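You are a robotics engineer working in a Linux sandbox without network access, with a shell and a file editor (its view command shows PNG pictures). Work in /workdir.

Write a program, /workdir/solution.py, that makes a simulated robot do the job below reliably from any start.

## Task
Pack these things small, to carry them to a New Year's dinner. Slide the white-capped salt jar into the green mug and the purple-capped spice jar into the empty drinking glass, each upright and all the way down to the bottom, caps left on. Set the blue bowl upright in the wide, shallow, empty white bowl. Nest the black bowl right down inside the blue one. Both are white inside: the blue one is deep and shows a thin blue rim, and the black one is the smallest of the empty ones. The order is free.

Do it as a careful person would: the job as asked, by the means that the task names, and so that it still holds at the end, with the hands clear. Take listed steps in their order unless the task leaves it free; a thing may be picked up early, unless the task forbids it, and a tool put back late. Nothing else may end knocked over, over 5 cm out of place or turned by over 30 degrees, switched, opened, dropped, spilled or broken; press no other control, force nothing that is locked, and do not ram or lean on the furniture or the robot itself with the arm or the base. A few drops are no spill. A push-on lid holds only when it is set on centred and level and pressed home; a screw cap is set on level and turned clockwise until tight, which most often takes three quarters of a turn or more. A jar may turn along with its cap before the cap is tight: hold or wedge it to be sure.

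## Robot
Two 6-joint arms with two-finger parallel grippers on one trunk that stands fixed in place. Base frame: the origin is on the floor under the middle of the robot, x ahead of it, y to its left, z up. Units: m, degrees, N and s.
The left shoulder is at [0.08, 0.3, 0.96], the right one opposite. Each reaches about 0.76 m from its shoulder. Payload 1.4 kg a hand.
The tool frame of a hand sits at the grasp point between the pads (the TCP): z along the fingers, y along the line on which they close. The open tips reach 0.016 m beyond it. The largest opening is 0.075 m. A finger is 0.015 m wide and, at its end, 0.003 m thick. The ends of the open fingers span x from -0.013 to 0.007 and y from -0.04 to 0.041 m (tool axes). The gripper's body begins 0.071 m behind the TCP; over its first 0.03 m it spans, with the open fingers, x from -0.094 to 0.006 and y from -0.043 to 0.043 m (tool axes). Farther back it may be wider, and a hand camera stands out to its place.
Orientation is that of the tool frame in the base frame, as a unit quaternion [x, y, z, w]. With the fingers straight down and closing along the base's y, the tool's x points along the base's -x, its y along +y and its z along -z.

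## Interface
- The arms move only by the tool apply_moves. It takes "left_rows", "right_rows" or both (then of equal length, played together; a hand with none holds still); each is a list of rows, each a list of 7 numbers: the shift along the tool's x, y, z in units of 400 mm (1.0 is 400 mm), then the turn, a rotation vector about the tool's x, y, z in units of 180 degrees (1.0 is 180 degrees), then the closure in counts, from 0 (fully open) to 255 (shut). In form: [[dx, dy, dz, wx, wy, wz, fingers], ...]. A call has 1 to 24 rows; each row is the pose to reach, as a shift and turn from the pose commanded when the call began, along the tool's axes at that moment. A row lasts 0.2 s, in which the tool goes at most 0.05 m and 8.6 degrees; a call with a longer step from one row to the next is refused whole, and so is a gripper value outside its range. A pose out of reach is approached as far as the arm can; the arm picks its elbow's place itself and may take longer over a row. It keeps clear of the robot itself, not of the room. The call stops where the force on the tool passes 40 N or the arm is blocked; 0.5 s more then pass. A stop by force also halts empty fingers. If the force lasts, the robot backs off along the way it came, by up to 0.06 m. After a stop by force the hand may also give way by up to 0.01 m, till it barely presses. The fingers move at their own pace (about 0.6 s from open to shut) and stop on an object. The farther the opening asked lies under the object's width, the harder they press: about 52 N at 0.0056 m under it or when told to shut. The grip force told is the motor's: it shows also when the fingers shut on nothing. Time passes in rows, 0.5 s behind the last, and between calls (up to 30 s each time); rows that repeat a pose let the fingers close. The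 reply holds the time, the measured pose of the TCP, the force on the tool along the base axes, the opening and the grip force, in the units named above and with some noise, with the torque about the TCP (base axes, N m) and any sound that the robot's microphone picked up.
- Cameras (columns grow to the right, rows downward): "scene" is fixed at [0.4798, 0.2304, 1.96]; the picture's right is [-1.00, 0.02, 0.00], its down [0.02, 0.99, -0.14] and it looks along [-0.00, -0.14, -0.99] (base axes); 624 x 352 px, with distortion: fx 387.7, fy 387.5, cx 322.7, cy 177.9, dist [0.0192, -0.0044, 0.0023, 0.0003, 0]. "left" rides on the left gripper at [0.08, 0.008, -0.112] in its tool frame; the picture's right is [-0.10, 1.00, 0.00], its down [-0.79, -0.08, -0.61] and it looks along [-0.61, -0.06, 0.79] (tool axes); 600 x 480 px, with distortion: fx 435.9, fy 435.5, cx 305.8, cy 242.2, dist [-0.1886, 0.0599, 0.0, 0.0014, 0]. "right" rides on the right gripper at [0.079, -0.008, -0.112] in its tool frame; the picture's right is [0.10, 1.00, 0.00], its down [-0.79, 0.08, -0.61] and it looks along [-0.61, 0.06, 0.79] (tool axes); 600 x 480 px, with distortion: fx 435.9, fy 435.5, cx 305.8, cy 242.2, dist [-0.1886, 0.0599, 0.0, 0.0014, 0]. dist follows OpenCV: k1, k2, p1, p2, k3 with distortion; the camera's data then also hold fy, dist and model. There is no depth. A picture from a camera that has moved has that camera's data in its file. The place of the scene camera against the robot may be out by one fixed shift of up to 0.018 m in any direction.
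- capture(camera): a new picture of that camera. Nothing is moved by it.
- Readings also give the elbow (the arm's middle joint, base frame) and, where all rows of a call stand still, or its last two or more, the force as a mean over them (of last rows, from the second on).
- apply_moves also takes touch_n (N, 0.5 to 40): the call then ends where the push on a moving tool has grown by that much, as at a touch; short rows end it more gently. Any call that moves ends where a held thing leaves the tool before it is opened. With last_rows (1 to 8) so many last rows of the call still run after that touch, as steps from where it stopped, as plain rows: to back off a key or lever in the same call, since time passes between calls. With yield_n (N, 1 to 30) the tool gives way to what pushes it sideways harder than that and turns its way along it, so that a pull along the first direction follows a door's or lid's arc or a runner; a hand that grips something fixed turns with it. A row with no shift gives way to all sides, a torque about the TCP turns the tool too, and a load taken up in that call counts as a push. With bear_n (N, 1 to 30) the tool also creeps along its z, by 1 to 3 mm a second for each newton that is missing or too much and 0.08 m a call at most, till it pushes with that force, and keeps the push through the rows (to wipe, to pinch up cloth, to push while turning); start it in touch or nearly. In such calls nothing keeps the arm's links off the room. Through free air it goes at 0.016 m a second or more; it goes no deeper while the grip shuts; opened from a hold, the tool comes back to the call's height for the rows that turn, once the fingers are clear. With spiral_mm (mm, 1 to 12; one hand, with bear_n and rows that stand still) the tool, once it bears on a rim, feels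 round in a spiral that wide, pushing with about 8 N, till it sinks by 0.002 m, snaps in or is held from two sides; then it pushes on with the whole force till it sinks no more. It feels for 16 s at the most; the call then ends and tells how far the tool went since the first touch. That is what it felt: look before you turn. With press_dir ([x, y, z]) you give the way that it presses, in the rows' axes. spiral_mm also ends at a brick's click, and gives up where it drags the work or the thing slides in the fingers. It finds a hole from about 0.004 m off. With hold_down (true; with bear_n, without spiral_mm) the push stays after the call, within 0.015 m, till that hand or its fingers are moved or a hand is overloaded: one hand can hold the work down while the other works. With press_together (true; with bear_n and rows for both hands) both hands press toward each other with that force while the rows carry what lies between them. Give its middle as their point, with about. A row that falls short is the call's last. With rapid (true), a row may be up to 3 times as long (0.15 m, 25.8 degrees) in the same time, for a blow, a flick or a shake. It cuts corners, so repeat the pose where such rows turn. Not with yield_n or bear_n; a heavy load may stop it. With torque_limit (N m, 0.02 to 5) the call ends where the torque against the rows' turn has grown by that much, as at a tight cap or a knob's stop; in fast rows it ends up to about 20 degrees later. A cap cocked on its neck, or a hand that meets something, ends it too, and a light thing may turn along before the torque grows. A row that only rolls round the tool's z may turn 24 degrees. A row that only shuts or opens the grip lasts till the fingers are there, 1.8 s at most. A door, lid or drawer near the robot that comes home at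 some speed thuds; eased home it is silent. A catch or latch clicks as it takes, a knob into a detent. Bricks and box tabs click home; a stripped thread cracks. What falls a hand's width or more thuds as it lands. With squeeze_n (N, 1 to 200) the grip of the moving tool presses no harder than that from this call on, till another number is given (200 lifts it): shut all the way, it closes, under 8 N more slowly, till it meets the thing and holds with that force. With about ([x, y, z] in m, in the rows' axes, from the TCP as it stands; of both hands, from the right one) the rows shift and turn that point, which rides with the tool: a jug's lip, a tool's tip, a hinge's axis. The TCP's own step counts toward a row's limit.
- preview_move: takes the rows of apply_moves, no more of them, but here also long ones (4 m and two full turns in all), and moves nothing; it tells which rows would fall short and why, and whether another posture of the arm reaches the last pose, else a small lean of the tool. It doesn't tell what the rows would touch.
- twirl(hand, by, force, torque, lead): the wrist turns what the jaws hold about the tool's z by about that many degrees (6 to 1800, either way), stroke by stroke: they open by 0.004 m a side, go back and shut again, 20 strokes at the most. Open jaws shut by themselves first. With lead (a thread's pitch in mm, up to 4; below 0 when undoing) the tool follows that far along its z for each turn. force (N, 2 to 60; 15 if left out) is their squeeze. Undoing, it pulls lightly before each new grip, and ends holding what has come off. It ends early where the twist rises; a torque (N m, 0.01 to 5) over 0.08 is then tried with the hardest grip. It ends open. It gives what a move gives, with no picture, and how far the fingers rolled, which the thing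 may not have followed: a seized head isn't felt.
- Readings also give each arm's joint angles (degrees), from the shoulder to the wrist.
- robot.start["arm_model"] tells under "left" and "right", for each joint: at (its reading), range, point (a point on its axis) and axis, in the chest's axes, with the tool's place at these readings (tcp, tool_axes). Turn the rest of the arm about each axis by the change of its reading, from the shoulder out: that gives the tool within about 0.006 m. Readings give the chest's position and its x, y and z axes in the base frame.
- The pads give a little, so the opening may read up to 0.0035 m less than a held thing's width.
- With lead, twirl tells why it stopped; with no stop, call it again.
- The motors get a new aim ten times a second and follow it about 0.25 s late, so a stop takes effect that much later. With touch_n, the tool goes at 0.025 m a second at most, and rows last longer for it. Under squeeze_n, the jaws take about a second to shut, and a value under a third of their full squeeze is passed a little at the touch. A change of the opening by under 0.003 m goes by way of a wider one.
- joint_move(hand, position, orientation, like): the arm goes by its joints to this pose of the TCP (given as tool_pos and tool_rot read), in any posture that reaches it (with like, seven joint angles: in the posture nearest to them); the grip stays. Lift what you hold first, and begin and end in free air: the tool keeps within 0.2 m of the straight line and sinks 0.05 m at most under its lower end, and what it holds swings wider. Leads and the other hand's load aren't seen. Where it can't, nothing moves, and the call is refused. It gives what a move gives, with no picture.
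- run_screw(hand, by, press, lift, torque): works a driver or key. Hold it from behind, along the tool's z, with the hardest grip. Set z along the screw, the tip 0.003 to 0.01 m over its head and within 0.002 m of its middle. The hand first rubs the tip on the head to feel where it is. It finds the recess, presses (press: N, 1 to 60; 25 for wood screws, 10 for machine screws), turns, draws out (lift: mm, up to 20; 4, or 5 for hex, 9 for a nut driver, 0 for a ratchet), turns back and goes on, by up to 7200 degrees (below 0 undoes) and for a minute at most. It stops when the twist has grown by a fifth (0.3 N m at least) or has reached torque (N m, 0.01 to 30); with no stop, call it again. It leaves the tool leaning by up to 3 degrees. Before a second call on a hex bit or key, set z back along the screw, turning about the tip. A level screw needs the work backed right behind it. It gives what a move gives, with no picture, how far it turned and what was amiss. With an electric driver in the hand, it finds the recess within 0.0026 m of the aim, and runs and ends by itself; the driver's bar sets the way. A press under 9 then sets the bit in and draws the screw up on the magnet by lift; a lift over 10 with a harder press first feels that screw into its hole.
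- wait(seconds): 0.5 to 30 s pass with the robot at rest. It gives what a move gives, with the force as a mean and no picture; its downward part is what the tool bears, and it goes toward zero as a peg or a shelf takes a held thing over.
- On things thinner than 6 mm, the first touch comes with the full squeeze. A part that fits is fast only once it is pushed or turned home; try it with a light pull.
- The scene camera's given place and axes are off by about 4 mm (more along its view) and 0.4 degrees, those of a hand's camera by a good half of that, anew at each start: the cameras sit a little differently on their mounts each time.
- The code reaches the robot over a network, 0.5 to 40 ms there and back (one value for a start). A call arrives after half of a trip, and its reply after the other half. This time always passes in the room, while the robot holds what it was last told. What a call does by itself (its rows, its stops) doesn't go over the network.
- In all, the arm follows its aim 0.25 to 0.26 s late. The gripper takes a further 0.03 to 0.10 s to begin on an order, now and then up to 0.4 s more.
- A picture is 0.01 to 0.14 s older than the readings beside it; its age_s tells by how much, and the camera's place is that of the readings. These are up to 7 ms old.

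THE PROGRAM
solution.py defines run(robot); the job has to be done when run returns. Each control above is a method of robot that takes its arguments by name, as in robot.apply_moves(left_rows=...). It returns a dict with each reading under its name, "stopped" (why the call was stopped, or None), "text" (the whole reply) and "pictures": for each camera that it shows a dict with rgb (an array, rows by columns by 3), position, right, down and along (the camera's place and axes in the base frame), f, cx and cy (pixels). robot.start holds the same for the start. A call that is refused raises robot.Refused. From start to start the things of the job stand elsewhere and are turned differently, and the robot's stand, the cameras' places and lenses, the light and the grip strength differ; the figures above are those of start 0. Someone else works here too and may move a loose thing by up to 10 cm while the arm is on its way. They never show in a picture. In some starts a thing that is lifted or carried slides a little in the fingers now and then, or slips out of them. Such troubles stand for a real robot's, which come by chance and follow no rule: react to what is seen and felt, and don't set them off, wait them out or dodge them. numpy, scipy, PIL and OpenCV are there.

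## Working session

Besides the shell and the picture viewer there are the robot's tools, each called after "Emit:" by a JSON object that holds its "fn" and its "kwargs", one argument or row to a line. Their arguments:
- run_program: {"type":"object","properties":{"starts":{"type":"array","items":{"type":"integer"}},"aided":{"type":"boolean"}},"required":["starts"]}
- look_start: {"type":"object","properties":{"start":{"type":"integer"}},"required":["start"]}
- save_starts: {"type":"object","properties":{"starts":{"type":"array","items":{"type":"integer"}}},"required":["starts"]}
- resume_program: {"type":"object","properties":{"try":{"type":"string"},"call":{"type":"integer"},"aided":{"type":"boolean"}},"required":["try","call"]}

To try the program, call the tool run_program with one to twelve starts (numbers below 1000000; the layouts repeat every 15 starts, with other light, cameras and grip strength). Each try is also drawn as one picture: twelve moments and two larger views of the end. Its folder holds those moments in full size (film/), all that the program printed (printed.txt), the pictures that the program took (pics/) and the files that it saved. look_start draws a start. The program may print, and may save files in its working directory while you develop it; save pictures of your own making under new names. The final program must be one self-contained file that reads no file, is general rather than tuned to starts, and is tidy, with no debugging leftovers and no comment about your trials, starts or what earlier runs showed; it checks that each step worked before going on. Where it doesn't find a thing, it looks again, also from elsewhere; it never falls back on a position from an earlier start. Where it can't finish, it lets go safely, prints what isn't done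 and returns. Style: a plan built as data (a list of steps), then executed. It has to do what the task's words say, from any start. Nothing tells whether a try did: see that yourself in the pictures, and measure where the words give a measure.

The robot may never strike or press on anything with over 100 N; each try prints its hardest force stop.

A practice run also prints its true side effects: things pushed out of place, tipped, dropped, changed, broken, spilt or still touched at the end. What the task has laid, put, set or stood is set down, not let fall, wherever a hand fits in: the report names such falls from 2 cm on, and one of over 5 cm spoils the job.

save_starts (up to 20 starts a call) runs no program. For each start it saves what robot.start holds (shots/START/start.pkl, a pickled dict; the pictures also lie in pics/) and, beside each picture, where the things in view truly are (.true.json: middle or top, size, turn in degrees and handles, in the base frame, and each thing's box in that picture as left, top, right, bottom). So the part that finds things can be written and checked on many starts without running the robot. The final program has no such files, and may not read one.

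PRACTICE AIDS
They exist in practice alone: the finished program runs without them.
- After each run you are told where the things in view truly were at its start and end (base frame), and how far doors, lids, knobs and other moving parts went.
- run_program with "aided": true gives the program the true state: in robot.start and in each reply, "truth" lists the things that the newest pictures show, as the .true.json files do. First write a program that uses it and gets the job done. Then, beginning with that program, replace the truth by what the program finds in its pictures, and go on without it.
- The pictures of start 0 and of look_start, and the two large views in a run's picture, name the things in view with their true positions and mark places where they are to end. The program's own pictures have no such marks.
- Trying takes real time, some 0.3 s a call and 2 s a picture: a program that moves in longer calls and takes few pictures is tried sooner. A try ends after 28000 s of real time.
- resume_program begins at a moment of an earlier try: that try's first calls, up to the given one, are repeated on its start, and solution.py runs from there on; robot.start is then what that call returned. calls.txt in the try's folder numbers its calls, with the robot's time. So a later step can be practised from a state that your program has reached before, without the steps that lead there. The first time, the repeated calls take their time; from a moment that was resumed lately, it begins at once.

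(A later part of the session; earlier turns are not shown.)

```bash
cd /workdir && cat src/p5_plan.py
```

```text
# ---------------------------------------------------------------- planning

def levelled(hand, path):
    """The path turned so that the held thing is upright, except near its ends."""
    axes = path.R @ hand.grip.R[:, 2]
    shares = np.linspace(0, 1, len(axes))[:, None]
    wanted = UP + (axes[0] - UP) * np.maximum(1 - 3 * shares, 0) + (axes[-1] - UP) * np.maximum(2 * shares - 1, 0)
    return Pose(path.p, turn_onto(axes, unit(wanted)) @ path.R)


def gaps_at(room, hand, poses):
    """The clearance of the hand, with what it holds, at each pose."""
    if not hand.held:
        return room.hand_clearance(hand, poses, hand.opening)
    absent = [hand.held.name]
    return np.minimum(room.hand_clearance(hand, poses, hand.opening, absent),
                      room.clearance(poses.times(hand.grip).to_base(hand.held.skin()), 0.0, absent))


def gaps_wanted(room, hand, path, gap):
    """The gap to keep at each pose of a path, which is less near ends that are in a narrow place."""
    first, last = gaps_at(room, hand, path.at([0, -1]))
    from_start, to_end = (np.linalg.norm(path.p - path.p[index], axis=1) for index in (0, -1))
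    return np.minimum(gap, np.minimum(first + 0.2 * from_start, last + 0.2 * to_end) - 0.002)


def arched(room, hand, path, gap):
    """The path raised as far as the gap demands, and drawn in where the arm wouldn't reach.

    A held thing is also brought down that far, so that it doesn't fall deep if it slips.
    """
    ends = hand.angles(path.at([0, -1]))
    bend = min(ends[:, 2].min() + hand.errors[2], np.radians(35))
    least = np.minimum(hand.chain.limits[:, 0] + 0.04, ends.min(0))
    most = np.maximum(hand.chain.limits[:, 1] - 0.04, ends.max(0))

    def at_heights(heights):
        poses = Pose(flat(path.p) + heights[..., None] * UP, path.R + 0 * heights[..., None, None])
        return hand.pose_at(np.clip(hand.angles(poses, bend), least, most))

    step, own = 0.008, path.p[:, 2]
    heights = (own[[0, -1]].min() + 0 * own if hand.held else own) + np.arange(0, 0.2, step)[:, None]
    tight = gaps_at(room, hand, at_heights(heights)) < gaps_wanted(room, hand, path, gap + 0.002)
    needed = np.where(tight, heights + step, heights[0]).max(0)
    needed[[0, -1]] = own[[0, -1]]
    apart = np.linalg.norm(flat(path.p[:, None] - path.p), axis=-1)
    poses = at_heights((needed - 1.5 * apart).max(1))
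    return straight([path.at(0), *(poses.at(index) for index in range(len(own))), path.at(-1)])


def route(room, hand, goal, gap):
    """A path to the goal within the arm's reach that keeps the gap, or nearly."""
    plain = hand.path_by_joints(goal)
    for base in [levelled(hand, plain), plain] if hand.held else [plain]:
        path = arched(room, hand, base, gap)
        lack = np.max(gaps_wanted(room, hand, path, gap) - gaps_at(room, hand, path))
        if hand.reaches(path) and lack < gap / 2:
            return path
    raise Trouble(f"the {hand.side} arm finds no clear way")


def viewpoint(room, hand, point, pitch, roll, swerve):
    """A pose from which the hand's camera sees the point past its fingers, or None."""
    sight = unit(np.array([-0.32, 0.0, 1.0]))
    for extra in np.radians([0, 5, 10, 15]):
        for distance in (0.33, 0.38, 0.29):
            R = tool_axes(hand.bearing(point) + swerve, pitch + extra, roll)
            pose = Pose(point - R @ (distance * sight + hand.mount.p), R)
            if hand.spare(pose) > 0.012 and room.hand_clearance(hand, pose, FULL_OPENING) > 0.04:
                return pose
    return None


# Pairs of leans in degrees, at the top and at the bottom of a way down. They lengthen the reach.
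JAR_LEANS = [(0, 0), (4, 0), (8, 0), (12, 0), (12, 2), (14, 4)]
BOWL_LEANS = [(0, 0), (10, 0), (20, 0), (30, 0)]
# The merit of a way is the least of its spare reach and its clearance.
TIGHT = 0.003
ENOUGH = 0.008
PLENTY = 0.025
# The pitch and the opening with which the fingers come to the white bowl's brim.
BRIM_PITCH = np.radians(78)
BRIM_OPENING = 0.03

# A way is a row of tool poses from above down to where a thing rests.
Way = namedtuple("Way", "merit poses")
# A move takes a thing by a hold, which is the tool's pose in the thing's axes, to a pose of rest.
Move = namedtuple("Move", "merit hand hold rest container")
NO_MOVE = Move(0.0, None, None, None, None)
merit_of = attrgetter("merit")


def wall_slope(bowl):
    """The angle from upright of the part of a bowl's wall that is gripped."""
    radii, heights = np.array(bowl.shape.outline).T
    depth = GRASPS[bowl.name].depth
    return np.arctan2(bowl.radius - np.interp(bowl.height - depth, heights, radii), depth)


def holds(thing):
    """All holds on a thing: a jar by its cap, or lying also by its body, at any pitch; a bowl by its rim."""
    depth = GRASPS[thing.name].depth
    if thing.lies:
        R = tool_axes(0.0, np.radians(np.r_[-140:-39:10, 40:141:10]))
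        return row_of([Pose(height * UP - R @ [0.001, 0, 0.009], R)
                       for height in (thing.height - 0.028, thing.height - 0.009, 0.012)])
    if thing.is_jar:
        R = tool_axes(0.0, np.radians(np.arange(36, 92, 3)))
        return Pose((thing.height - depth) * UP - R @ [0.007, 0, 0.008], R)
    slope = wall_slope(thing)
    slants = np.radians([0, 22, 45] * 2)
    R = tool_axes(0.0, slope, np.radians([90] * 3 + [-90] * 3)) @ turn(-slants[:, None] * [0, 1, 0])
    half_depths = (depth - 0.006 * np.sin(slants))[:, None] / 2
    mid_finger = np.radians(22.5)
    pads = [0.001, 0, 0.016] - half_depths / np.cos(slants - mid_finger)[:, None] * [
        np.sin(mid_finger), 0, np.cos(mid_finger)]
    on_wall = [0.002 - thing.radius, 0, thing.height] + half_depths * tool_axes(0.0, slope)[:, 2]
    return Pose(on_wall - (R @ pads[..., None])[..., 0], R)


def hang(thing, hold, container):
    """How far above a container's floor a jar still is when the fingers meet the rim."""
    if not (container and thing.is_jar):
        return 0.0
    points = hold.to_base(finger_points(2 * thing.radius, 1, 0.002))
    over_rim = np.hypot(points[..., 0], points[..., 1]) > container.radius - 0.006
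    below = container.height - container.shape.floor - points[..., 2]
    return np.max(below * over_rim)


def picking_opening(thing, container):
    return GRASPS[thing.name].narrow if container or thing.lies else FULL_OPENING


def room_for_hand(room, hand, poses, thing, container, picking):
    """The hand's clearance at each of some poses on its way down to a thing at rest."""
    if not picking:
        touched = [container.name, "handle", "white"] if container else []
        return room.hand_clearance(hand, poses, GRASPS[thing.name].release, [thing.name], touched)
    opening = picking_opening(thing, container)
    gaps = room.hand_clearance(hand, poses, opening, touched=[thing.name, container and container.name])
    if container:
        fingers = np.vstack([both_fingers(share * opening, 0.01) for share in (0.5, 1)])
        gaps = np.minimum(gaps, container.distance(poses.to_base(fingers), hollow=True).min(-1))
    return gaps


def way_down(room, hand, hold, thing, container=None, picking=False, staying=False):
    """The best way for a hand to come down, with this hold, to a thing at rest.

    When staying, it is the way that turns the hand least.
    """
    depth = container.height - container.shape.floor if container else 0.0
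    low = 0.0 if picking else hang(thing, hold, container)
    rises = np.linspace(max(depth + 0.025, 0.05 if thing.is_jar else 0.065), low, 4)
    leans = np.radians(JAR_LEANS if thing.is_jar else BOWL_LEANS)
    lean = np.linspace(leans[:, 0], leans[:, 1], len(rises), axis=-1)
    bearing = hand.bearing(thing.foot)
    tipping = turn(-lean.reshape(-1, 1) * level(bearing + np.pi / 2)).reshape(*lean.shape, 3, 3)
    pivots = np.maximum(depth - rises, 0)[:, None] / 2 * UP
    outward = UP if thing.lies else thing.axis
    feet = thing.foot + rises[:, None] * outward + pivots - (tipping @ pivots[..., None])[..., 0]
    swerves = np.radians(np.arange(-180, 180, 7.5))
    if staying:
        present = hand.pose.R @ hold.R.T
        ahead = turn_onto(present[:, 2], thing.axis) @ present
    elif thing.lies:
        ahead = tool_axes(heading_of(thing.axis), np.pi / 2, np.pi * (hold.R[0, 2] < 0))
    else:
        ahead = turn_onto(UP, thing.axis) @ turn((bearing - heading_of(hold.R[:, 2])) * UP)
    poses = Pose(feet, tipping @ (turn(swerves[:, None] * thing.axis) @ ahead)[:, None, None]).times(hold)
    poses = Pose(poses.p.reshape(-1, len(rises), 3), poses.R.reshape(-1, len(rises), 3, 3))
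    cost = ((0.04 if staying else 0.001) * np.abs(swerves)[:, None] + leans @ [0.012, 0.04]).ravel() + 0.03 * low
    merit = np.minimum(hand.spare(poses).min(1), PLENTY)
    usable = merit > 0
    if usable.any():
        gaps = room_for_hand(room, hand, poses.at(usable), thing, container, picking)
        merit[usable] = np.minimum(merit[usable], gaps.min(1))
    best = np.argmax(np.where(merit < ENOUGH, 4 * merit - 0.03, merit) - cost)
    return Way(merit[best] if merit[best] < ENOUGH else max(merit[best] - cost[best], ENOUGH), poses.at(best))


def moves(room, thing, rests, container=None):
    """For each of some poses of rest, given as things, the best move that brings the thing there."""
    every = holds(thing)
    grips = [(hand, every.at(index)) for hand in room.hands for index in range(len(every.p))]
    picks = [way_down(room, *grip, thing, room.container_of(thing), picking=True).merit for grip in grips]
    for rest in rests:
        options = [(0.0, NO_MOVE)]
        for grip, pick_merit in zip(grips, picks):
            if pick_merit > 0:
                merits = pick_merit, way_down(room, *grip, rest, container).merit
                options.append((min(merits) + 0.05 * sum(merits), Move(min(merits), *grip, rest, container)))
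        yield max(options, key=itemgetter(0))[1]


def packing_move(room, thing, container):
    """The best move that brings a thing straight into its container."""
    with room.supposing([thing]):
        return next(moves(room, thing, [Thing.standing(thing.name, floor_of(container))], container))


def righting_move(room, jar):
    """The move that stands a lying jar up, or else lays it where that is easier."""
    spots = room.free_spots(jar)
    upright = [Thing.standing(jar.name, spot) for spot in spots]
    move = max(moves(room, jar, upright), key=merit_of, default=NO_MOVE)
    if move.merit < ENOUGH:
        lying = [Thing.lying(jar.name, spot, heading) for spot in spots for heading in np.radians([110, 180, 250])]
        move = max([move, *moves(room, jar, filter(room.is_free, lying))], key=merit_of)
    return move


def next_move(room, thing, container):
    """The move that brings a thing into its container, or else to a spot from which one does."""
    if thing.lies:
        return righting_move(room, thing)
    move = packing_move(room, thing, container)
    if move.merit < ENOUGH + 0.002:
        for first in moves(room, thing, [Thing.standing(thing.name, spot) for spot in room.free_spots(thing)]):
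            if first.merit > move.merit:
                relay = first._replace(merit=min(first.merit, packing_move(room, first.rest, container).merit))
                move = max(move, relay, key=lambda option: option.merit + 0.003 * bool(option.container))
    return move


def pulling_way(room, hand, bowl, axes):
    """The way by which fingers with these axes come to the white bowl's brim, draw it back and leave it."""
    inward, before, above = unit(flat(axes[:, 2])), -0.045 * axes[:, 2], 0.07 * UP
    brim = bowl.top - (bowl.radius - 0.008) * inward - 0.002 * UP
    drawn = brim - room.leeway * inward
    places = [brim + before + above, brim + before, brim, drawn, drawn + before, drawn + before + above]
    poses = Pose(np.array(places), np.array([axes] * len(places)))
    gaps = room.hand_clearance(hand, poses, BRIM_OPENING, touched=[bowl.name])
    return Way(min(hand.spare(poses).min(), gaps.min()), poses)


def helpful_pull(room, thing, container):
    """The hand and the tool axes that give a thing a way by pulling the empty white bowl aside, or None."""
    bowl = room.things.get("white")
    if room.leeway < ENOUGH or bowl not in room.seen_things() or room.contents(bowl):
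        return None
    options = []
    for hand, share in product(room.hands, (1.0, 0.5)):
        heading = share * hand.bearing(bowl.foot)
        axes = tool_axes(heading, BRIM_PITCH, hand.outward * np.pi / 2)
        ease = pulling_way(room, hand, bowl, axes).merit
        moved = Thing.standing(bowl.name, bowl.foot - room.leeway * level(heading))
        if ease > ENOUGH and room.is_free(moved) and moved.foot[0] > room.edge + 0.075:
            with room.supposing([moved]):
                options.append((next_move(room, thing, container).merit + 0.03 * ease, (hand, axes)))
    merit, grip = max(options, key=itemgetter(0), default=(0, None))
    return grip if merit > TIGHT + 0.001 else None
```

```bash
cd /workdir && cat src/p6_job.py
```

```text
# ------------------------------------------------------------------ skills

CARRYING_SPEED = 0.12
FREE_SPEED = 0.2


def rise(hand):
    """Brings a hand up from in front of the counter, keeping back from its edge."""
    back = hand.pose.shifted([-0.03, 0, 0.02])
    hand.through(back, back.shifted(0.115 * UP), speed=FREE_SPEED)
    place = np.array([0.33, hand.pose.p[1], 1.16])
    hand.follow(hand.path_by_joints(Pose(place, tool_axes(hand.bearing(place), np.radians(32)))), FREE_SPEED)


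def parking(hand):
    """A pose beside the counter's working area, out of the scene camera's way."""
    return Pose(np.array([0.22, 0.46 * hand.outward, 1.16]), tool_axes(hand.outward * np.pi / 4, np.pi / 4))


def travel(room, hand, goal, gap=0.035):
    hand.follow(route(room, hand, goal, gap), CARRYING_SPEED if hand.held else FREE_SPEED)


def park(room, hand):
    if not hand.pose.near(parking(hand), 0.04):
        travel(room, hand, parking(hand))


def step_back(room, hand):
    """Brings a hand out of a narrow place after a trouble, and parks it if it is empty."""
    for _ in range(4):
        try:
            if not hand.held:
                hand.set_opening(min(hand.opening + 0.015, FULL_OPENING))
            hand.back_out()
            if not hand.held:
                park(room, hand)
                hand.set_opening(FULL_OPENING)
            return
        except SETBACKS:
            hand.way_out = [hand.drawn_back()]
    raise Trouble(f"the {hand.side} arm doesn't get free")


@contextmanager
def guarded(room, hand):
    """Ends what the hand does at a setback, and has it step back."""
    try:
        yield
    except SETBACKS as setback:
        print(setback)
        step_back(room, hand)


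def go_to_view(room, hand, point, pitch, roll=0, swerve=0):
    """Brings a hand to where its camera sees the point, with angles in degrees; tells whether it could."""
    pose = viewpoint(room, hand, point, *np.radians([pitch, hand.outward * roll, hand.outward * swerve]))
    if pose:
        with guarded(room, hand):
            travel(room, hand, pose)
            hand.play(np.zeros((2, 6)))
            return True
    return False


# What each hand looks at to find its errors: the nearest of some things, with pitch, roll and swerve.
SURVEY = [(("blue", "black"), 25, 0, 0), (("white",), 30, 80, 0), (("salt", "spice"), 50, 0, 20),
          (("mug",), 55, 0, -20), (("white",), 30, -80, 0), (("white",), 40, 0, 0)]


def survey(room):
    """Takes pictures of the things with both hands."""
    shots = []
    for hand in room.hands:
        for names, *angles in SURVEY:
            things = [room.things[name] for name in names if name in room.things] or room.things.values()
            thing = min(things, key=lambda thing: np.linalg.norm(thing.foot - hand.chain.base))
            if go_to_view(room, hand, thing.middle, *angles):
                shots.append(room.shoot(hand))
        step_back(room, hand)
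    return shots


def get_ready(room):
    """Finds the things, and the errors of arms and cameras."""
    for hand in room.hands:
        rise(hand)
        hand.follow(hand.path_by_joints(parking(hand)), FREE_SPEED)
    for _ in range(3):
        room.find_things()
        if not room.unseen:
            break
    if len(room.things) < 3:
        raise Trouble("too few of the things are in view")
    room.calibrate(survey(room))


def lookouts(room, name):
    """Points to look at, with pitch, roll and swerve: a thing's likeliest place, and then the whole counter."""
    for angles in [(40 if SHAPES[name].floor else 48, 0, 0), (30, 0, 30), (30, 0, -30)] * (name in room.things):
        yield room.things[name].middle, *angles
    for aside in (0.0, 0.3, -0.3):
        yield np.array([0.6, aside, COUNTER + 0.04]), 35, 0, 0


def seek(room, name):
    """Looks for a thing from above and through the hands' cameras till its pose is sure."""
    above = room.shoot().view
    for point, *angles in lookouts(room, name):
        for hand in sorted(room.hands, key=lambda hand: np.linalg.norm(point - hand.chain.base)):
            if name in room.unseen and go_to_view(room, hand, point, *angles):
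                room.look(hand)
                room.find_again(name, [above, room.views[1]], point)
                step_back(room, hand)


def watch(room, hand, thing):
    """Looks, and gives up the plan if anything has moved or the watched thing isn't at its place."""
    for name in room.look(hand, thing):
        raise Trouble(f"the {SHAPES[name].label} has moved")
    if thing and thing.name in room.unseen:
        room.find_again(thing.name, room.views, thing.foot)
        raise Trouble(f"the {thing.shape.label} isn't at its place")


def line_up(room, hand, watched, plan):
    """Brings the hand to the top of a way down that is planned anew after each look; returns the way."""
    path = route(room, hand, plan().poses.at(0), 0.02)
    far = np.flatnonzero(np.linalg.norm(path.p - path.p[-1], axis=1) > 0.1)
    if len(far) > 5:
        hand.follow(path.at(slice(far[-1] + 1)), CARRYING_SPEED if hand.held else FREE_SPEED)
        watch(room, hand, watched)
    finest = GRASPS[hand.held.name].finest if hand.held else FINEST
    for looks in range(4):
        way = plan(staying=looks > 0)
        if way.merit < TIGHT / 3:
            raise Trouble(f"the {hand.side} hand has no room")
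        if looks and hand.pose.near(way.poses.at(0), finest + 0.001):
            break
        if not hand.pose.near(way.poses.at(0), 0.02):
            travel(room, hand, way.poses.at(0), 0.02)
        hand.settle(way.poses.at(0), finest)
        watch(room, hand, watched)
    return way.poses


def descend(hand, poses):
    """Goes down through poses in short steps, and gives up where the hand is held back."""
    steps = straight([hand.pose, *poses], 0.022, np.radians(8))
    for index in range(1, len(steps.p)):
        hand.way_out.insert(0, steps.at(index - 1))
        for _ in range(2):
            hand.through(steps.at(index), speed=0.04)
            if hand.pose.p[2] < steps.p[index, 2] + 0.011:
                break
        else:
            raise Trouble(f"the {hand.side} hand is held back on its way down")


def pick(room, hand, thing, hold):
    """Takes hold of a thing and lifts it a little."""
    container = room.container_of(thing)
    way = line_up(room, hand, thing, partial(way_down, room, hand, hold, thing, container, True))
    relative = thing.pose.inverse().times(way.at(3))
    hand.set_opening(picking_opening(thing, container))
    descend(hand, [way.at(2)])
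    watch(room, hand, thing)
    grasp = thing.pose.times(relative)
    descend(hand, [grasp])
    hand.settle(grasp, 0.003)
    watch(room, hand, thing)
    grip = room.views[-1].pose.times(hand.mount.inverse()).inverse().times(thing.pose)
    if thing.is_jar:
        hand.imprint = Imprint(room.views[-1], thing)
        grip = between_pads(grip)
    hand.empty_sag = hand.sag
    hand.set_opening(0.0, squeeze_n=50)
    low, high = GRASPS[thing.name].widths
    if not low < hand.opening < high:
        raise Trouble(f"the fingers haven't taken the {thing.shape.label} well")
    hand.held, hand.grip = thing, grip
    hand.way_out = [way.at(2), way.at(1)] + [way.at(0)] * bool(container)
    hand.back_out()
    room.look(hand)


def between_pads(grip):
    """A jar's pose in tool axes once the closing fingers have centred it."""
    axis = grip.R[:, 2]
    gripped = grip.p - axis * dot(axis, grip.p)
    return grip.turned_about(gripped, turn_onto(axis, unit(axis * [1, 0, 1]))).shifted(gripped * [0, -1, 0])


def let_go(hand):
    """Opens the fingers just enough, and draws them off the thing."""
    thing, hand.held = hand.held, None
    hand.set_opening(GRASPS[thing.name].release)
    if not thing.is_jar:
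        outward, slope = unit(flat(hand.pose.p - thing.foot)), wall_slope(thing)
        up_the_wall = np.cos(slope) * UP + np.sin(slope) * outward
        hand.way_out = [hand.pose.shifted(0.045 * up_the_wall - 0.002 * outward)]
    hand.back_out()
    hand.set_opening(FULL_OPENING)


def place(room, hand, rest, container):
    """Sets the held thing down in a container, or else on the counter in the pose of rest."""
    thing = hand.held

    def plan(staying=False):
        if container:
            rest.pose = Pose(floor_of(container), np.eye(3))
        elif not room.is_free(rest):
            raise Trouble(f"the place for the {thing.shape.label} is taken")
        return way_down(room, hand, hand.grip.inverse(), rest, container, staying=staying)

    if gaps_at(room, hand, hand.pose) < 0:
        hand.through(hand.drawn_back())
    way = line_up(room, hand, container, plan)
    descend(hand, [way.at(1), way.at(2), way.at(3).shifted(0.012 * UP)])
    hand.set_down(way.at(3))
    thing.pose = Pose(flat(thing.foot) + rest.foot[2] * UP, rest.pose.R)
    let_go(hand)


def put_aside(room, hand):
    """Sets the held thing down on the free spot that the hand reaches best."""
    rests = [Thing.standing(hand.held.name, spot) for spot in room.free_spots(hand.held)]
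    if rests:
        place(room, hand, max(rests, key=lambda rest: way_down(room, hand, hand.grip.inverse(), rest).merit), None)


def give_up(room, hand):
    """Lowers the held thing onto whatever is under it, and lets it go."""
    thing, start = hand.held, hand.pose
    height = thing.pose.to_base(thing.skin())[:, 2].min() - COUNTER
    with suppress(Trouble):
        hand.play(np.linspace(0, 1, 9)[1:, None] * np.r_[-height * start.R[2], 0, 0, 0], touch_n=8)
    hand.way_out = [start]
    if hand.held:
        let_go(hand)


def transfer(room, thing, move):
    """Makes a move, and ends with the hand empty and parked whatever comes of it."""
    hand = move.hand
    with guarded(room, hand):
        pick(room, hand, thing, move.hold)
    to_goal = partial(place, rest=move.rest, container=move.container)
    for action in [to_goal] * 3 + [put_aside] * 2 + [give_up]:
        if hand.held:
            with guarded(room, hand):
                action(room, hand)
    room.unseen.add(thing.name)
    step_back(room, hand)


def draw_by_brim(hand, way):
    """Comes down a pulling way, pinches the white bowl's brim, draws it along and lets it go."""
    hand.set_opening(BRIM_OPENING)
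    descend(hand, [way.at(1)])
    hand.settle(way.at(1))
    hand.way_out = [way.at(4), way.at(5)]
    hand.settle(way.at(2))
    hand.empty_sag = hand.sag
    hand.set_opening(0.0, squeeze_n=30)
    hand.through(way.at(3), speed=0.025)
    hand.settle(way.at(3), 0.004)
    hand.through(hand.pose, speed=0.025, unloading=True)
    hand.set_opening(BRIM_OPENING)


def pull(room, hand, axes):
    """Pulls the white bowl a little along the counter, with these tool axes, and sees how far it has come."""
    bowl = room.things["white"]
    with guarded(room, hand):
        way = line_up(room, hand, bowl, lambda staying=False: pulling_way(room, hand, bowl, axes))
        before = bowl.foot
        with guarded(room, hand):
            draw_by_brim(hand, way)
            bowl.pose = bowl.pose.shifted(way.p[3] - way.p[2])
        room.unseen.add(bowl.name)
        step_back(room, hand)
        seek(room, bowl.name)
        room.leeway -= np.linalg.norm(bowl.foot - before)


# ----------------------------------------------------------------- the job

# A step puts a thing into a container; it may have to wait for another step.
Step = namedtuple("Step", "thing container after")
BLUE_IN_WHITE = Step("blue", "white", None)
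PLAN = [
    Step("spice", "glass", None),
    BLUE_IN_WHITE,
    Step("black", "blue", BLUE_IN_WHITE),
    Step("salt", "mug", None),
]
PASSES = 3
ATTEMPTS = 5


def things_of(room, step):
    """The step's thing and container, which are sought if need be; None for one that isn't found."""
    for name in (step.container, step.thing):
        if name in room.unseen:
            seek(room, name)
    return [None if name in room.unseen else room.things[name] for name in (step.thing, step.container)]


def is_done(room, step):
    thing, container = things_of(room, step)
    return bool(thing and container and room.container_of(thing) is container
                and thing.tilt < np.radians(8) and thing.foot[2] < floor_of(container)[2] + 0.008)


def carry_out(room, step):
    """Works at a step till it is done, or no way is left."""
    for _ in range(ATTEMPTS):
        if is_done(room, step) or {step.thing, step.container} & room.unseen:
            return
        thing, container = things_of(room, step)
        if set(room.contents(container)) - {thing}:
            return
        move = next_move(room, thing, container)
        if move.merit >= TIGHT:
            transfer(room, thing, move)
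            room.look()
        elif grip := helpful_pull(room, thing, container):
            pull(room, *grip)
        else:
            return


def withdraw(room):
    """Lets go of whatever is still held, and takes that hand out of the way."""
    for hand in room.hands:
        if hand.held:
            with suppress(*SETBACKS):
                give_up(room, hand)
                step_back(room, hand)


def run(robot):
    room = Room(robot)
    open_steps = PLAN
    try:
        get_ready(room)
        for step in PLAN * PASSES:
            if not step.after or is_done(room, step.after):
                carry_out(room, step)
        open_steps = [step for step in PLAN if not is_done(room, step)]
    except SETBACKS as setback:
        print(f"Giving up: {setback}")
        withdraw(room)
    for step in open_steps:
        print(f"Not done: the {SHAPES[step.thing].label} isn't seen in the {SHAPES[step.container].label}.")
```

```bash
cd /workdir && cat src/p4_room.py; cat dev/t_sag.py; cat dev/force_right.py dev/force_fine.py; cat dev/build.py
```

```text
# ---------------------------------------------------------------- the room

JOB_THINGS = ("white", "blue", "black", "salt", "spice", "mug", "glass")
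# Of things that look alike, the one beside this neighbour is meant.
NEIGHBOURS = {"glass": "spice", "pepper": "salt"}

# How uncertain the scene camera and a hand's errors are at first, and from one pose to the next.
SCENE_SPREAD = spread(.011, .011, .011, .008, .008, .008)
FIRST_ERRORS = spread(*[.035] * 6, *[.008] * 3, *[.002] * 3, *[.004] * 3)
LATER_ERRORS = spread(*[.003] * 6, *[.001] * 3, *[.0003] * 3, *[.001] * 3)
SINGLE_VIEW = spread(.0012, .0012, .0012, .003, .003, .003)
MOUNT_SPREAD = spread(.002, .002, .002, .003, .003, .003)

# How far a thing may be from where it was thought to be.
SETTLED = spread(.0015, .0015, .0005, .002, .002, .001)
IN_CONTAINER = spread(.01, .01, .001, .02, .02, .001)
ON_ITS_SIDE = spread(.01, .01, .0005, .002, .002, .2)
FALLEN = spread(.003, .003, .002, .02, .02, .02)
# How far a held thing may have slid and turned; y is the closing direction and z its own axis.
JAR_SLACK = np.array([.0012, .001, .003, .015, .02, .08])
BOWL_SLACK = np.array([.003, .003, .003, .08, .08, .08])

# A view with the hand that took it (None for the scene camera) and that hand's reading.
Shot = namedtuple("Shot", "view hand reading")


def floor_of(container):
    return container.foot + container.shape.floor * UP


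class Room:
    """The hands, the things on the counter, and the cameras that tell where they are."""

    def __init__(self, robot):
        self.robot = robot
        self.hands = [Hand(robot, side) for side in ("left", "right")]
        self.scene_pose = View(robot.start["pictures"]["scene"]).pose
        self.things = {}
        self.handle = None
        self.edge = None
        self.first_places = []
        # How much farther the white bowl may be pulled out of the way.
        self.leeway = 0.038
        # The views of the latest look, and the names of the things whose place isn't sure.
        self.views = []
        self.unseen = set()

    def shoot(self, hand=None):
        """A new picture from a hand's camera or the scene camera."""
        camera = hand.side if hand else "scene"
        view = View(self.robot.capture(camera=camera)["pictures"][camera])
        view.pose = view.guess = hand.pose.times(hand.mount) if hand else self.scene_pose
        for other in self.hands:
            other.cover(view, own=other is hand)
        view.solids = [thing for name, thing in self.things.items() if name not in {"glass", *self.unseen}]
        return Shot(view, hand, hand and hand.reading)

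    def adjust(self, shots, scene_spread, error_spread, things, thing_spreads, reaches):
        """Fits the things, the scene camera's pose and the hands' errors to the shots."""
        prior = block_diag(scene_spread, error_spread, error_spread)
        slopes = np.zeros((len(shots), 6, len(prior)))
        for slope, (view, hand, reading) in zip(slopes, shots):
            if hand:
                first = 6 + len(hand.errors) * self.hands.index(hand)
                slope[:, first:first + len(hand.errors)] = hand.error_slopes(reading)
                view.guess = hand.real(reading).times(hand.mount)
            else:
                slope[:, :6] = np.eye(6)
                view.guess = self.scene_pose
        slopes = np.vstack(slopes)
        views = [shot.view for shot in shots]
        own = block_diag(*[SINGLE_VIEW if shot.hand else STILL for shot in shots])
        view_spread = slopes @ prior @ slopes.T + own
        fit(views, view_spread, things, thing_spreads, reaches)
        twists = np.concatenate([view.guess.twist_to(view.pose) for view in views])
        change = prior @ slopes.T @ np.linalg.solve(view_spread, twists)
        self.scene_pose = self.scene_pose.twisted(change[:6])
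        for hand, part in zip(self.hands, np.split(change[6:], 2)):
            hand.errors += part

    def find_things(self):
        """Finds the things in a scene picture."""
        self.things = {}
        view = self.shoot().view
        for name in JOB_THINGS + ("pepper",):
            neighbour = self.things.get(NEIGHBOURS.get(name))
            for thing in sightings(view, name, self.things.values(), neighbour and neighbour.foot)[:1]:
                self.things[name] = thing
        self.unseen = set(JOB_THINGS) - set(self.things)
        self.find_handle(view)
        if self.things:
            self.edge = counter_edge(view, list(self.things.values()))

    def find_handle(self, view):
        if "mug" in self.things:
            self.handle = handle_of(view, self.things["mug"])

    def fit_mount(self, hand, views):
        """Finds how the hand's camera sits from the outline of its open fingers."""
        bare = [copy(view) for view in views]
        for view in bare:
            view.free, view.solids = np.ones_like(view.free), []
            view.pose = view.guess = hand.mount
        shared = np.kron(np.ones((len(bare),) * 2), MOUNT_SPREAD) + np.kron(np.eye(len(bare)), STILL)
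        fit(bare, shared, [Fingers()], [STILL], (14, 8, 4, 3))
        hand.mount = bare[0].pose

    def calibrate(self, shots):
        """Finds the errors of arms and scene camera from shots of the things as they stand."""
        scene = self.shoot()
        moved = self.track(scene.view)
        things = [thing for name, thing in self.things.items() if name in JOB_THINGS and name not in moved]
        shots = [scene] + shots
        for hand in self.hands:
            self.fit_mount(hand, [shot.view for shot in shots if shot.hand is hand])
        for view, hand, reading in shots:
            if hand:
                view.guess = hand.real(reading).times(hand.mount)
                aim_roughly(view, things)
                fit([view], spread(.015, .015, .015, .06, .06, .06), things, [STILL] * len(things), (12, 8, 6, 4))
        for reaches in ((6, 4, 3), (3, 2, 2)):
            self.adjust(shots, SCENE_SPREAD, FIRST_ERRORS, things, [ON_COUNTER] * len(things), reaches)
        rest = [thing for thing in self.things.values() if thing not in things]
        scene.view.guess = scene.view.pose
        fit([scene.view], STILL, rest, [ON_COUNTER] * len(rest), (8, 5, 3, 2))
        self.find_handle(scene.view)
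        self.edge = counter_edge(scene.view, list(self.things.values()))
        self.first_places = [copy(thing) for thing in things]
        self.unseen |= {thing.name for thing in things
                        if not any(shot.view.support(thing).confirms for shot in shots[1:])}

    def loose_things(self):
        held = [hand.held for hand in self.hands]
        return [thing for thing in self.things.values() if thing not in held]

    def seen_things(self):
        return [thing for thing in self.loose_things() if thing.name not in self.unseen]

    def container_of(self, thing):
        """The innermost other thing whose hollow holds this one."""
        return min((other for other in self.seen_things() if other.holds(thing)),
                   key=lambda other: other.radius, default=None)

    def contents(self, container):
        return [thing for thing in self.seen_things() if self.container_of(thing) is container]

    def upright_guesses(self, views, name, near):
        """Where a thing may stand, on the counter or in another one."""
        last = self.things.get(name)
        others = [other for other in self.seen_things() if other is not last and not (last and last.holds(other))]
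        return ([thing for view in views for thing in sightings(view, name, others, near)]
                + [Thing.standing(name, floor_of(other)) for other in others if other.has_room_for(name)])

    def follow_thing(self, view, thing, container):
        """Puts a thing at a nearby place, on the counter or in its container, that the view shows clearly better."""
        support = view.support(thing)
        guesses = [Thing.standing(thing.name, thing.foot)] + self.upright_guesses([view], thing.name, thing.foot)
        for guess in guesses:
            holder = self.container_of(guess)
            if holder in (None, container) and np.linalg.norm(guess.foot - thing.foot) < 0.15:
                fit([view], STILL, [guess], [IN_CONTAINER if holder else ON_COUNTER], (5, 3, 2))
                if view.support(guess).beats(support):
                    thing.pose = guess.pose
                    return

    def track(self, view):
        """Follows the upright things in a scene view; returns the names of those that have moved."""
        moved = set()
        for thing, container in [(thing, self.container_of(thing)) for thing in self.seen_things()]:
            if not (thing.has_fallen or view.support(thing).confirms):
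                before = thing.foot
                self.follow_thing(view, thing, container)
                if np.linalg.norm(thing.foot - before) > 0.01:
                    moved.add(thing.name)
        if "mug" in moved:
            self.find_handle(view)
        return moved

    def resting_poses(self, views, guess):
        """The ways, as things with a weight, in which a thing that was fitted freely may really rest."""
        container = self.container_of(guess)
        base = floor_of(container)[2] if container else COUNTER
        off_base = abs(guess.foot[2] - base)
        if guess.tilt < np.radians(12) and off_base < 0.012:
            upright = Thing.standing(guess.name, flat(guess.top) + base * UP)
            fit(views, block_diag(STILL, STILL), [upright], [ON_COUNTER], (6, 4, 3))
            yield 1.3, upright
        if guess.lies:
            lying = Thing.lying(guess.name, flat(guess.middle) + COUNTER * UP, heading_of(guess.axis))
            fit(views, block_diag(STILL, STILL), [lying], [ON_ITS_SIDE], (8, 6, 4, 3))
            yield 1.3, lying
        sunk = guess.pose.to_base(guess.skin())[:, 2].min() < COUNTER - 0.007
        if (guess.has_fallen or off_base > 0.007) and not sunk:
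            yield 1.0, guess

    def find_again(self, name, views, near):
        """Searches a scene view and a hand's view for a thing in any pose; it stays unseen unless they are clear."""
        guesses = self.upright_guesses(views, name, near) + (fallen_things(views[0], name, near) * (name in GRASPS))
        guesses += [copy(self.things[name])] if name in self.things else []
        for guess in guesses:
            refine(views, guess)
        options = [(weight * evidence(views, thing), thing)
                   for guess in guesses for weight, thing in self.resting_poses(views, guess)
                   if not any(other.is_pierced_by(thing) for other in self.seen_things())]
        merit, best = max(options, key=itemgetter(0), default=(0, None))
        if merit > 0:
            self.things.setdefault(name, best).pose = best.pose
        if merit > 20:
            self.unseen.discard(name)
            if name == "mug":
                self.find_handle(views[0])

    def find_grip(self, hand):
        """Finds from the latest views how the held thing lies in the hand."""
        thing, tool = hand.held, hand.pose
        anchor = Pose(tool.p, axes_of(np.cross(tool.R[:, 1], thing.axis), tool.R[:, 1], thing.axis))
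        if thing.is_jar:
            score, slack, enough = partial(hand.imprint.likeness, self.views[-1]), JAR_SLACK, 0.7
        else:
            score, slack, enough = edge_score(self.views, thing), BOWL_SLACK, 0.4
        for widen in (1, 3):
            found, merit = search(score, anchor, thing.pose, widen * slack, 0.03 * widen)
            if merit > enough or widen == 1:
                axes = found.R if thing.is_jar else turn_onto(thing.axis, found.R[:, 2]) @ thing.pose.R
                thing.pose = Pose(found.p, axes)
            if merit > enough:
                break
        hand.grip = tool.inverse().times(thing.pose)

    def look(self, hand=None, watched=None):
        """Brings the things up to date from the scene camera, and with a hand's camera that hand too.

        A hand's view may put only the watched thing in doubt. Returns the names of those that have moved.
        """
        shots = [self.shoot()] + ([self.shoot(hand)] if hand else [])
        self.views = [shot.view for shot in shots]
        if hand and hand.held:
            self.find_grip(hand)
        moved = self.track(self.views[0])
        things = self.seen_things()
        spreads = [FALLEN if thing.has_fallen else IN_CONTAINER / 25 if self.container_of(thing) else SETTLED
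                   for thing in things]
        self.adjust(shots, STILL, LATER_ERRORS, things, spreads, (10, 6, 4, 3) if hand else (3, 2))
        if hand and hand.held:
            hand.held.pose = hand.pose.times(hand.grip)
        for thing in things:
            supports = [view.support(thing) for view in self.views]
            if (thing is watched or not hand) and supports[-1].denies and not supports[0].confirms:
                self.unseen.add(thing.name)
        return moved

    def obstacles(self):
        return list(self.things.values()) + ([self.handle] if self.handle else [])

    def clearance(self, points, radii, leave_out):
        """The least gap, over the last axis but one, between balls and the counter or a thing."""
        above, before = points[..., 2] - COUNTER, self.edge - points[..., 0]
        gaps = np.where((above > 0) & (before > 0), np.hypot(above, before), np.maximum(above, before)) - radii
        for thing in self.obstacles():
            if thing.name not in leave_out:
                reach = np.hypot(thing.radius, thing.height / 2) + radii + 0.05
                near = np.linalg.norm(points - thing.middle, axis=-1) < reach
                gaps[near] = np.minimum(gaps[near], thing.distance(points[near]) - (radii + 0 * gaps)[near])
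        return np.minimum(gaps.min(-1), 0.05)

    def hand_clearance(self, hand, poses, opening, absent=(), touched=()):
        """The hand's least gap at each pose; its fingers may come near what is touched."""
        return np.minimum(self.clearance(*hand.balls(poses), absent),
                          self.clearance(poses.to_base(both_fingers(opening, 0.025)), 0.0, (*absent, *touched)))

    def is_free(self, thing):
        """Whether a thing would keep clear of the others."""
        skin = thing.pose.to_base(thing.skin())
        return all(min(other.distance(skin).min(), other.distance(thing.middle)) > 0.02
                   for other in self.obstacles() if other.name != thing.name)

    def free_spots(self, thing):
        """Places on the counter where a thing once stood, and where there is room for this one."""
        spots = []
        for place in self.first_places:
            spots += [place.foot] * (place.name == thing.name)
            for ahead in np.arange(self.edge + thing.shape.outline[0][0] + 0.025, place.foot[0] + 0.06, 0.045):
                row = np.array([[ahead, place.foot[1] + aside, COUNTER] for aside in (-0.045, 0.0, 0.045)])
                spots += list(row[np.linalg.norm(row - place.foot, axis=1) < place.radius + 0.01])
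        return [spot for spot in spots if self.is_free(Thing.standing(thing.name, spot))]

    @contextmanager
    def supposing(self, things):
        """Has the room hold these things for a while in place of the real ones."""
        real = self.things
        self.things = {**real, **{thing.name: thing for thing in things}}
        try:
            yield
        finally:
            self.things = real
import pickle,glob,sys,numpy as np
sys.path.insert(0,'dev'); import final_v1 as S
from scipy.spatial.transform import Rotation as Ro
np.set_printoptions(linewidth=220,suppress=True,precision=2)
out=[]
for f in sorted(glob.glob('runs/0[12][0-9]_*/log.pkl')+glob.glob('runs/0[3-9][0-9]_*/log.pkl')):
    try: L=pickle.load(open(f,'rb')); C=pickle.load(open(f.replace('log.pkl','cases.pkl'),'rb'))
    except Exception as e: continue
    s=L['start']
    if s.get('clock',0)>1 or not C or 'hands' not in C[0]: continue
    class R_: start=s
    H={a:S.Hand(R_,a) for a in('left','right')}
    cmd={a:[np.array(s[a+'_tool_pos']),Ro.from_quat(s[a+'_tool_rot'])] for a in H}
    ok={a:True for a in cmd}; at={c['call']:c for c in C}
    for i,(n,kw,d) in enumerate(L['log']):
        if n=='apply_moves':
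            a='left' if 'left_rows' in kw else 'right'; r=np.array(kw[a+'_rows'][-1]); p,R=cmd[a]
            cmd[a]=[p+R.apply(r[:3]*.4),R*Ro.from_rotvec(r[3:6]*np.pi)]
            if d['stopped'] or any(k in kw for k in('touch_n','bear_n','yield_n')): ok[a]=False
        c=at.get(i+1)
        if c and c['side'] and ok[c['side']]:
            a=c['side']; h=c['hands'][a]; hand=H[a]
            if len(h['errors'])!=15: break
            hand.errors=h['errors']; hand.reading=S.Pose(*h['reading'])
            q=hand.chain.joints(hand.reading)[0]; cp=S.Pose(cmd[a][0],cmd[a][1].as_matrix()); sag=hand.chain.joints(cp)[0]-q
            pose,pts,axes=hand.chain.place(q+hand.errors[:6])
            tau=np.zeros(6)
            if h['held']:
                com=pose.times(S.Pose(*h['grip'])).to_base(np.array([[0,0,.04]]))[0]
                tau=S.swing(com,pts,axes)[2]
            out.append(dict(run=f.split('/')[1],a=a,held=h['held'],sag=sag,tau=tau,q=q,gap=np.linalg.norm(cp.p-hand.pose.p),err=h['errors'][:6],off=hand.reading.p-hand.pose.p))
pickle.dump(out,open('/tmp/sag.pkl','wb'))
for held in(None,'blue','black','salt','spice'):
    o=[x for x in out if x['held']==held]; sag=np.array([x['sag'] for x in o]); tau=np.array([x['tau'] for x in o]); gap=np.array([x['gap'] for x in o])*1e3
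    k=(sag*tau).sum(0)/((tau*tau).sum(0)+1e-9)
    print(held,len(o),'mean sag',np.degrees(sag.mean(0)),'rad per m',k.round(3),'resid',np.degrees((sag-k*tau).std(0)),'gap pct',np.percentile(gap,[10,50,90,100]).round())
E_=np.degrees([x['err'] for x in out]); print('errors mean',E_.mean(0),'sd',E_.std(0),'max',np.abs(E_).max(0))
print('offset',np.percentile([np.linalg.norm(x['off'])*1e3 for x in out],[10,50,90,100]))
o=[x for x in out if x['held']=='blue']
import collections
G=collections.defaultdict(list)
for x in o: G[x['run']].append(x)
print(np.sort([np.mean([x['sag'][3]/x['tau'][3] for x in v if abs(x['tau'][3])>.1]) for v in G.values()]))
_moves=moves
def moves(room,thing,rests,container=None):
    keep=room.hands
    if thing.name=='blue': room.hands=keep[1:]
    try: out=list(_moves(room,thing,rests,container))
    finally: room.hands=keep
    return iter(out)
PLAN=[BLUE_IN_WHITE]
PASSES=1; ATTEMPTS=2
_moves=moves
def moves(room,thing,rests,container=None):
    keep=room.hands
    if thing.name=='blue': room.hands=keep[1:]
    try: out=list(_moves(room,thing,rests,container))
    finally: room.hands=keep
    return iter(out)
PLAN=[Step("spice","glass",None),BLUE_IN_WHITE]
GRASPS["blue"]=GRASPS["blue"]._replace(finest=.004)
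PASSES=1; ATTEMPTS=2
import glob,sys
s=''.join(open(f).read() for f in sorted(glob.glob('/workdir/src/p*.py')))
for a in sys.argv[1:]:
    if a.endswith('.py'): s+='\n'+open('/workdir/dev/'+a).read()
if 'final' not in sys.argv: s+=open('/workdir/dev/harness.py').read().replace("exec(open('/workdir/dev/hooks.py').read())",open('/workdir/dev/hooks.py').read())
open('/workdir/solution.py','w').write(s); print(len(s.splitlines()),'lines')
```

```bash
cd /workdir && ls runs | tail -30; cat dev/t_block3.py; cat dev/s.sh; cat dev/t_plan.py; cat dev/t_mc2.py; cat dev/common.py
```

```text
022_start114
022_start115
022_start116
022_start117
022_start118
022_start119
022_start134
022_start149
023_start150
023_start151
023_start152
023_start153
023_start154
023_start155
023_start156
023_start157
023_start158
023_start159
024_start155
025_start155
026_start155
027_start155
028_start155
029_start155
030_start155
031_start155
032_start155
032_start156
032_start16
032_start46
import pickle,glob,sys,numpy as np
sys.path.insert(0,'dev'); import final_v1 as S
from scipy.spatial.transform import Rotation as Ro
np.set_printoptions(linewidth=220,suppress=True,precision=1)
out=[]
for f in sorted(glob.glob('runs/0[12][0-9]_*/log.pkl')+glob.glob('runs/0[3-9][0-9]_*/log.pkl')):
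    try: L=pickle.load(open(f,'rb')); C=pickle.load(open(f.replace('log.pkl','cases.pkl'),'rb'))
    except Exception as e: continue
    s=L['start']
    if s.get('clock',0)>1 or not C or 'hands' not in C[0]: continue
    class R_: start=s
    H={a:S.Hand(R_,a) for a in('left','right')}
    cmd={a:[np.array(s[a+'_tool_pos']),Ro.from_quat(s[a+'_tool_rot'])] for a in H}
    last={a:s for a in cmd}; ok={a:True for a in cmd}
    for i,(n,kw,d) in enumerate(L['log']):
        if n=='capture': continue
        if n!='apply_moves': ok={a:False for a in cmd}; continue
        a='left' if 'left_rows' in kw else 'right'; r=np.array(kw[a+'_rows'][-1]); p,R=cmd[a]
        p=p+R.apply(r[:3]*.4); R=R*Ro.from_rotvec(r[3:6]*np.pi); cmd[a]=[p,R]
        st=[c for c in C if c['call']<=i] or C[:1]
        if len(st[-1]['hands'][a]['errors'])!=15: break
        H[a].errors=st[-1]['hands'][a]['errors']
        H[a].note(last[a]); r0=H[a].reading; H[a].note(last[a] if d['stopped'] else d); r1=H[a].reading
        tw=H[a].pose.twist_to(S.Pose(p,R.as_matrix())); tr=r1.twist_to(S.Pose(p,R.as_matrix()))
        if ok[a]: out.append(dict(run=f.split('/')[1],i=i+1,a=a[0],n=len(kw[a+'_rows']),pos=np.linalg.norm(tw[:3])*1e3,ang=np.degrees(np.linalg.norm(tw[3:])),rp=np.linalg.norm(tr[:3])*1e3,ra=np.degrees(np.linalg.norm(tr[3:])),moved=np.linalg.norm(r1.p-r0.p)*1e3,cmd=np.linalg.norm(r[:3])*400,stop=str(d['stopped'] or ''),w=d[a+'_grip_width']*1e3))
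        if d['stopped'] or any(k in kw for k in('touch_n','bear_n','yield_n')): ok[a]=False
        last[a]=d
pickle.dump(out,open('/tmp/blk3.pkl','wb'))
fmt=lambda o:print('{run} #{i} {a} n{n} real {pos:.1f} mm {ang:.1f} deg | read {rp:.1f} mm {ra:.1f} deg | cmd {cmd:.1f} moved {moved:.1f} w{w:.0f}'.format(**o),o['stop'][:30])
for k,o in enumerate(out):
    if 'block' in o['stop']:
        for q in out[k-2:k+1]: fmt(q)
good=[o for o in out if not o['stop']]
for key in('pos','ang'):
    print(key)
    for o in sorted(good,key=lambda o:-o[key])[:14]: fmt(o)
#!/bin/bash
# short view of a try's debug log: s.sh RUN [from-pattern] [lines]
awk -v p="${2:-MOVE}" '$0~p{f=1} f' /workdir/runs/$1/debug.txt | grep -E "MOVE|==|SET DOWN|EXAMINED|^   foot|stopped|squeeze|grip|UNSEEN|LOOK \{|Trace|Error|cpu" | cut -c1-${4:-190} | head -${3:-70}
exec(open('/workdir/dev/common.py').read())
def world(s):
    S=shot(s); r=Room(Stub(S))
    for k,(c,_) in truth_rims(S['truth']).items(): r.things[k]=Thing.standing(k,[c[0],c[1],COUNTER])
    m=[t for t in S['truth'] if t['name']=='mug'][0]; r.handle=Thing.standing('handle',r.things['mug'].foot+0.06*level(np.radians(m['yaw'])))
    r.things['pepper']=Thing.standing('pepper',r.things['salt'].foot+[.06,-.075,0]); r.edge=r.things['salt'].foot[0]-0.265
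    r.first_places=[copy(r.things[k]) for k in JOB_THINGS]; return r
def pitch(h): return np.degrees(np.arccos(-h.R[2,2]))
if __name__=='__main__':
  for s in map(int,sys.argv[1:]):
    r=world(s); o=''; t0=time.time()
    for a,b in(('spice','glass'),('blue','white'),('black','blue'),('salt','mug')):
        for leg in range(2):
            t=r.things[a]; m=next_move(r,t,r.things[b]); o+=f" | {a} {m.hand.side[0]} {m.merit*1e3:.0f}"+(f" p{pitch(m.hold):.0f} h{hang(t,m.hold,m.container)*1e3:.0f}" if t.is_jar else '')+('' if m.container else f' via{m.rest.foot[:2]}')
            r.things[a]=m.rest
            if m.container: break
    print(s,o,f'{time.time()-t0:.0f}s',flush=True)
import os; os.environ['OMP_NUM_THREADS']=os.environ['OPENBLAS_NUM_THREADS']='1'
exec(open('/workdir/dev/t_plan.py').read().split("if __name__")[0])
RANGE=dict(white=((.488,.53),(0,.1)),blue=((.47,.525),(-.29,-.175)),black=((.464,.5),(.275,.415)),glass=((.63,.66),(.24,.41)),spice=((.665,.71),(.09,.245)),mug=((.705,.75),(-.1,.05)))
def layout(seed,sx):
    g=np.random.default_rng(seed); r=Room(Stub(shot(0))); o=np.array([sx,g.choice([-.1,-.05,0,.05,.1]),0])
    r.things['salt']=Thing.standing('salt',o+[.665,-.19,COUNTER]); r.things['pepper']=Thing.standing('pepper',o+[.725,-.265,COUNTER]); r.edge=.4+sx
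    for k,(X,Y) in RANGE.items():
        while True:
            t=Thing.standing(k,o+[g.uniform(*X),g.uniform(*Y),COUNTER])
            if k=='white' and g.random()<.33: t=Thing.standing(k,o+[.53,.06,COUNTER])
            if all(np.linalg.norm(t.foot-u.foot)>t.radius+u.radius+(.03 if k!='mug' else .045) for u in r.things.values()): break
        r.things[k]=t
    while True:
        r.handle=Thing.standing('handle',r.things['mug'].foot+.06*level(g.uniform(0,6.3)))
        if all(np.linalg.norm(r.handle.foot-u.foot)>.03+u.radius for k,u in r.things.items() if k!='mug'): break
    r.first_places=[copy(r.things[k]) for k in JOB_THINGS]
    for h in r.hands: h.reading=parking(h)
    return r,o
def solve(r):
    done=set(); log=[]
    for step in PLAN*2:
        if step in done or (step.after and step.after not in done): continue
        for _ in range(4):
            t,c=r.things[step.thing],r.things[step.container]; m=next_move(r,t,c)
            if m.merit>=TIGHT:
                t.pose=m.rest.pose; log.append(f'{step.thing[:3]}-{m.hand.side[0]}{m.merit*1e3:.0f}')
                if m.container: done.add(step); break
            elif g:=helpful_pull(r,t,c):
                w=r.things['white']; w.pose=w.pose.shifted(-r.leeway*unit(flat(g[1][:,2]))); r.leeway=0; log.append('pull')
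            else: log.append(f'{step.thing[:3]}-X{m.merit*1e3:.0f}'); break
    return len(done)==4,log
if __name__=='__main__':
    sx=float(sys.argv[1])
    for seed in range(int(sys.argv[2]),int(sys.argv[3])):
        r,o=layout(seed,sx); t0=time.time(); far=lambda k:min(np.linalg.norm((r.things[k].foot-h.chain.base)[:2]) for h in r.hands)
        head=f"{seed} y{o[1]:+.2f} mug {far('mug'):.3f} spice {far('spice'):.3f}"; ok,log=solve(r)
        print('ok  ' if ok else 'FAIL',head,' '.join(log),f'{time.time()-t0:.0f}s',flush=True)
import sys,pickle,json,time,glob
sys.path.insert(0,'/workdir/dev')
from vis0 import truth_rims,dots,grid
exec(''.join(open(f).read() for f in sorted(glob.glob('/workdir/src/p*.py'))))
np.set_printoptions(linewidth=220,suppress=True,precision=2)
class Stub:
    def __init__(s,start): s.start=start
def shot(s):
    S=pickle.load(open(f'/workdir/shots/{s}/start.pkl','rb')); S['truth']=json.load(open(f'/workdir/shots/{s}/pics/000_scene.true.json'))['things']; return S
def draw(view,things,sc=1):
    im=view.rgb.copy(); im[view.free==0]=im[view.free==0]*0.6+[60,0,0]; im=cv2.resize(im.clip(0,255).astype(np.uint8),None,fx=sc,fy=sc,interpolation=cv2.INTER_CUBIC)
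    for t in things:
        for e in t.samples(view):
            px,n=view.edge_pixels(e); o,f=view.edge_offsets(e.cue,px,n,3); f&=np.abs(o)<1.3; sh=view.shows(px)
            [cv2.circle(im,tuple(((p+.5)*sc-.5).round().astype(int).tolist()),2 if sc==1 else 1,(0,255,0) if ok else (255,0,0),-1) for p,ok in zip(px[sh],f[sh])]
    return im[...,::-1]
import replay
class Cam:
    def __init__(s,D): s.D=D; s.start=D['start']; s.call=0
    def capture(s,camera):
        for c in (s.call,s.call-1):
            if camera in s.D['log'][c-1][2].get('pictures',{}): return {'pictures':{camera:replay.pic(s.D,c)[1]}}
def cases(run):
    """Yields (case, room, hand) with the room as it was after each look."""
    D=replay.load(run); cam=Cam(D); room=Room(cam)
    for c in pickle.load(open(f'/workdir/runs/{run}/cases.pkl','rb')):
        cam.call=c['call']; room.scene_pose=Pose(*c['scene']); room.edge=c['edge']; room.things={k:Thing(k,Pose(*p)) for k,p in c['things'].items()}
        for h in room.hands:
            s=c['hands'][h.side]; h.errors=s['errors'].copy(); h.mount=Pose(*s['mount']); h.reading=Pose(*s['reading']); h.opening=s['opening']; h.held=None
        yield c,room,next((h for h in room.hands if h.side==c['side']),None)
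MID=dict(blue=.0425,white=.0225,black=.034,glass=.046,salt=.04,spice=.043,mug=.0475)
def miss(t,c): return (t.foot+MID[t.name]*t.axis-c['truth'][t.name][0])*1e3
```

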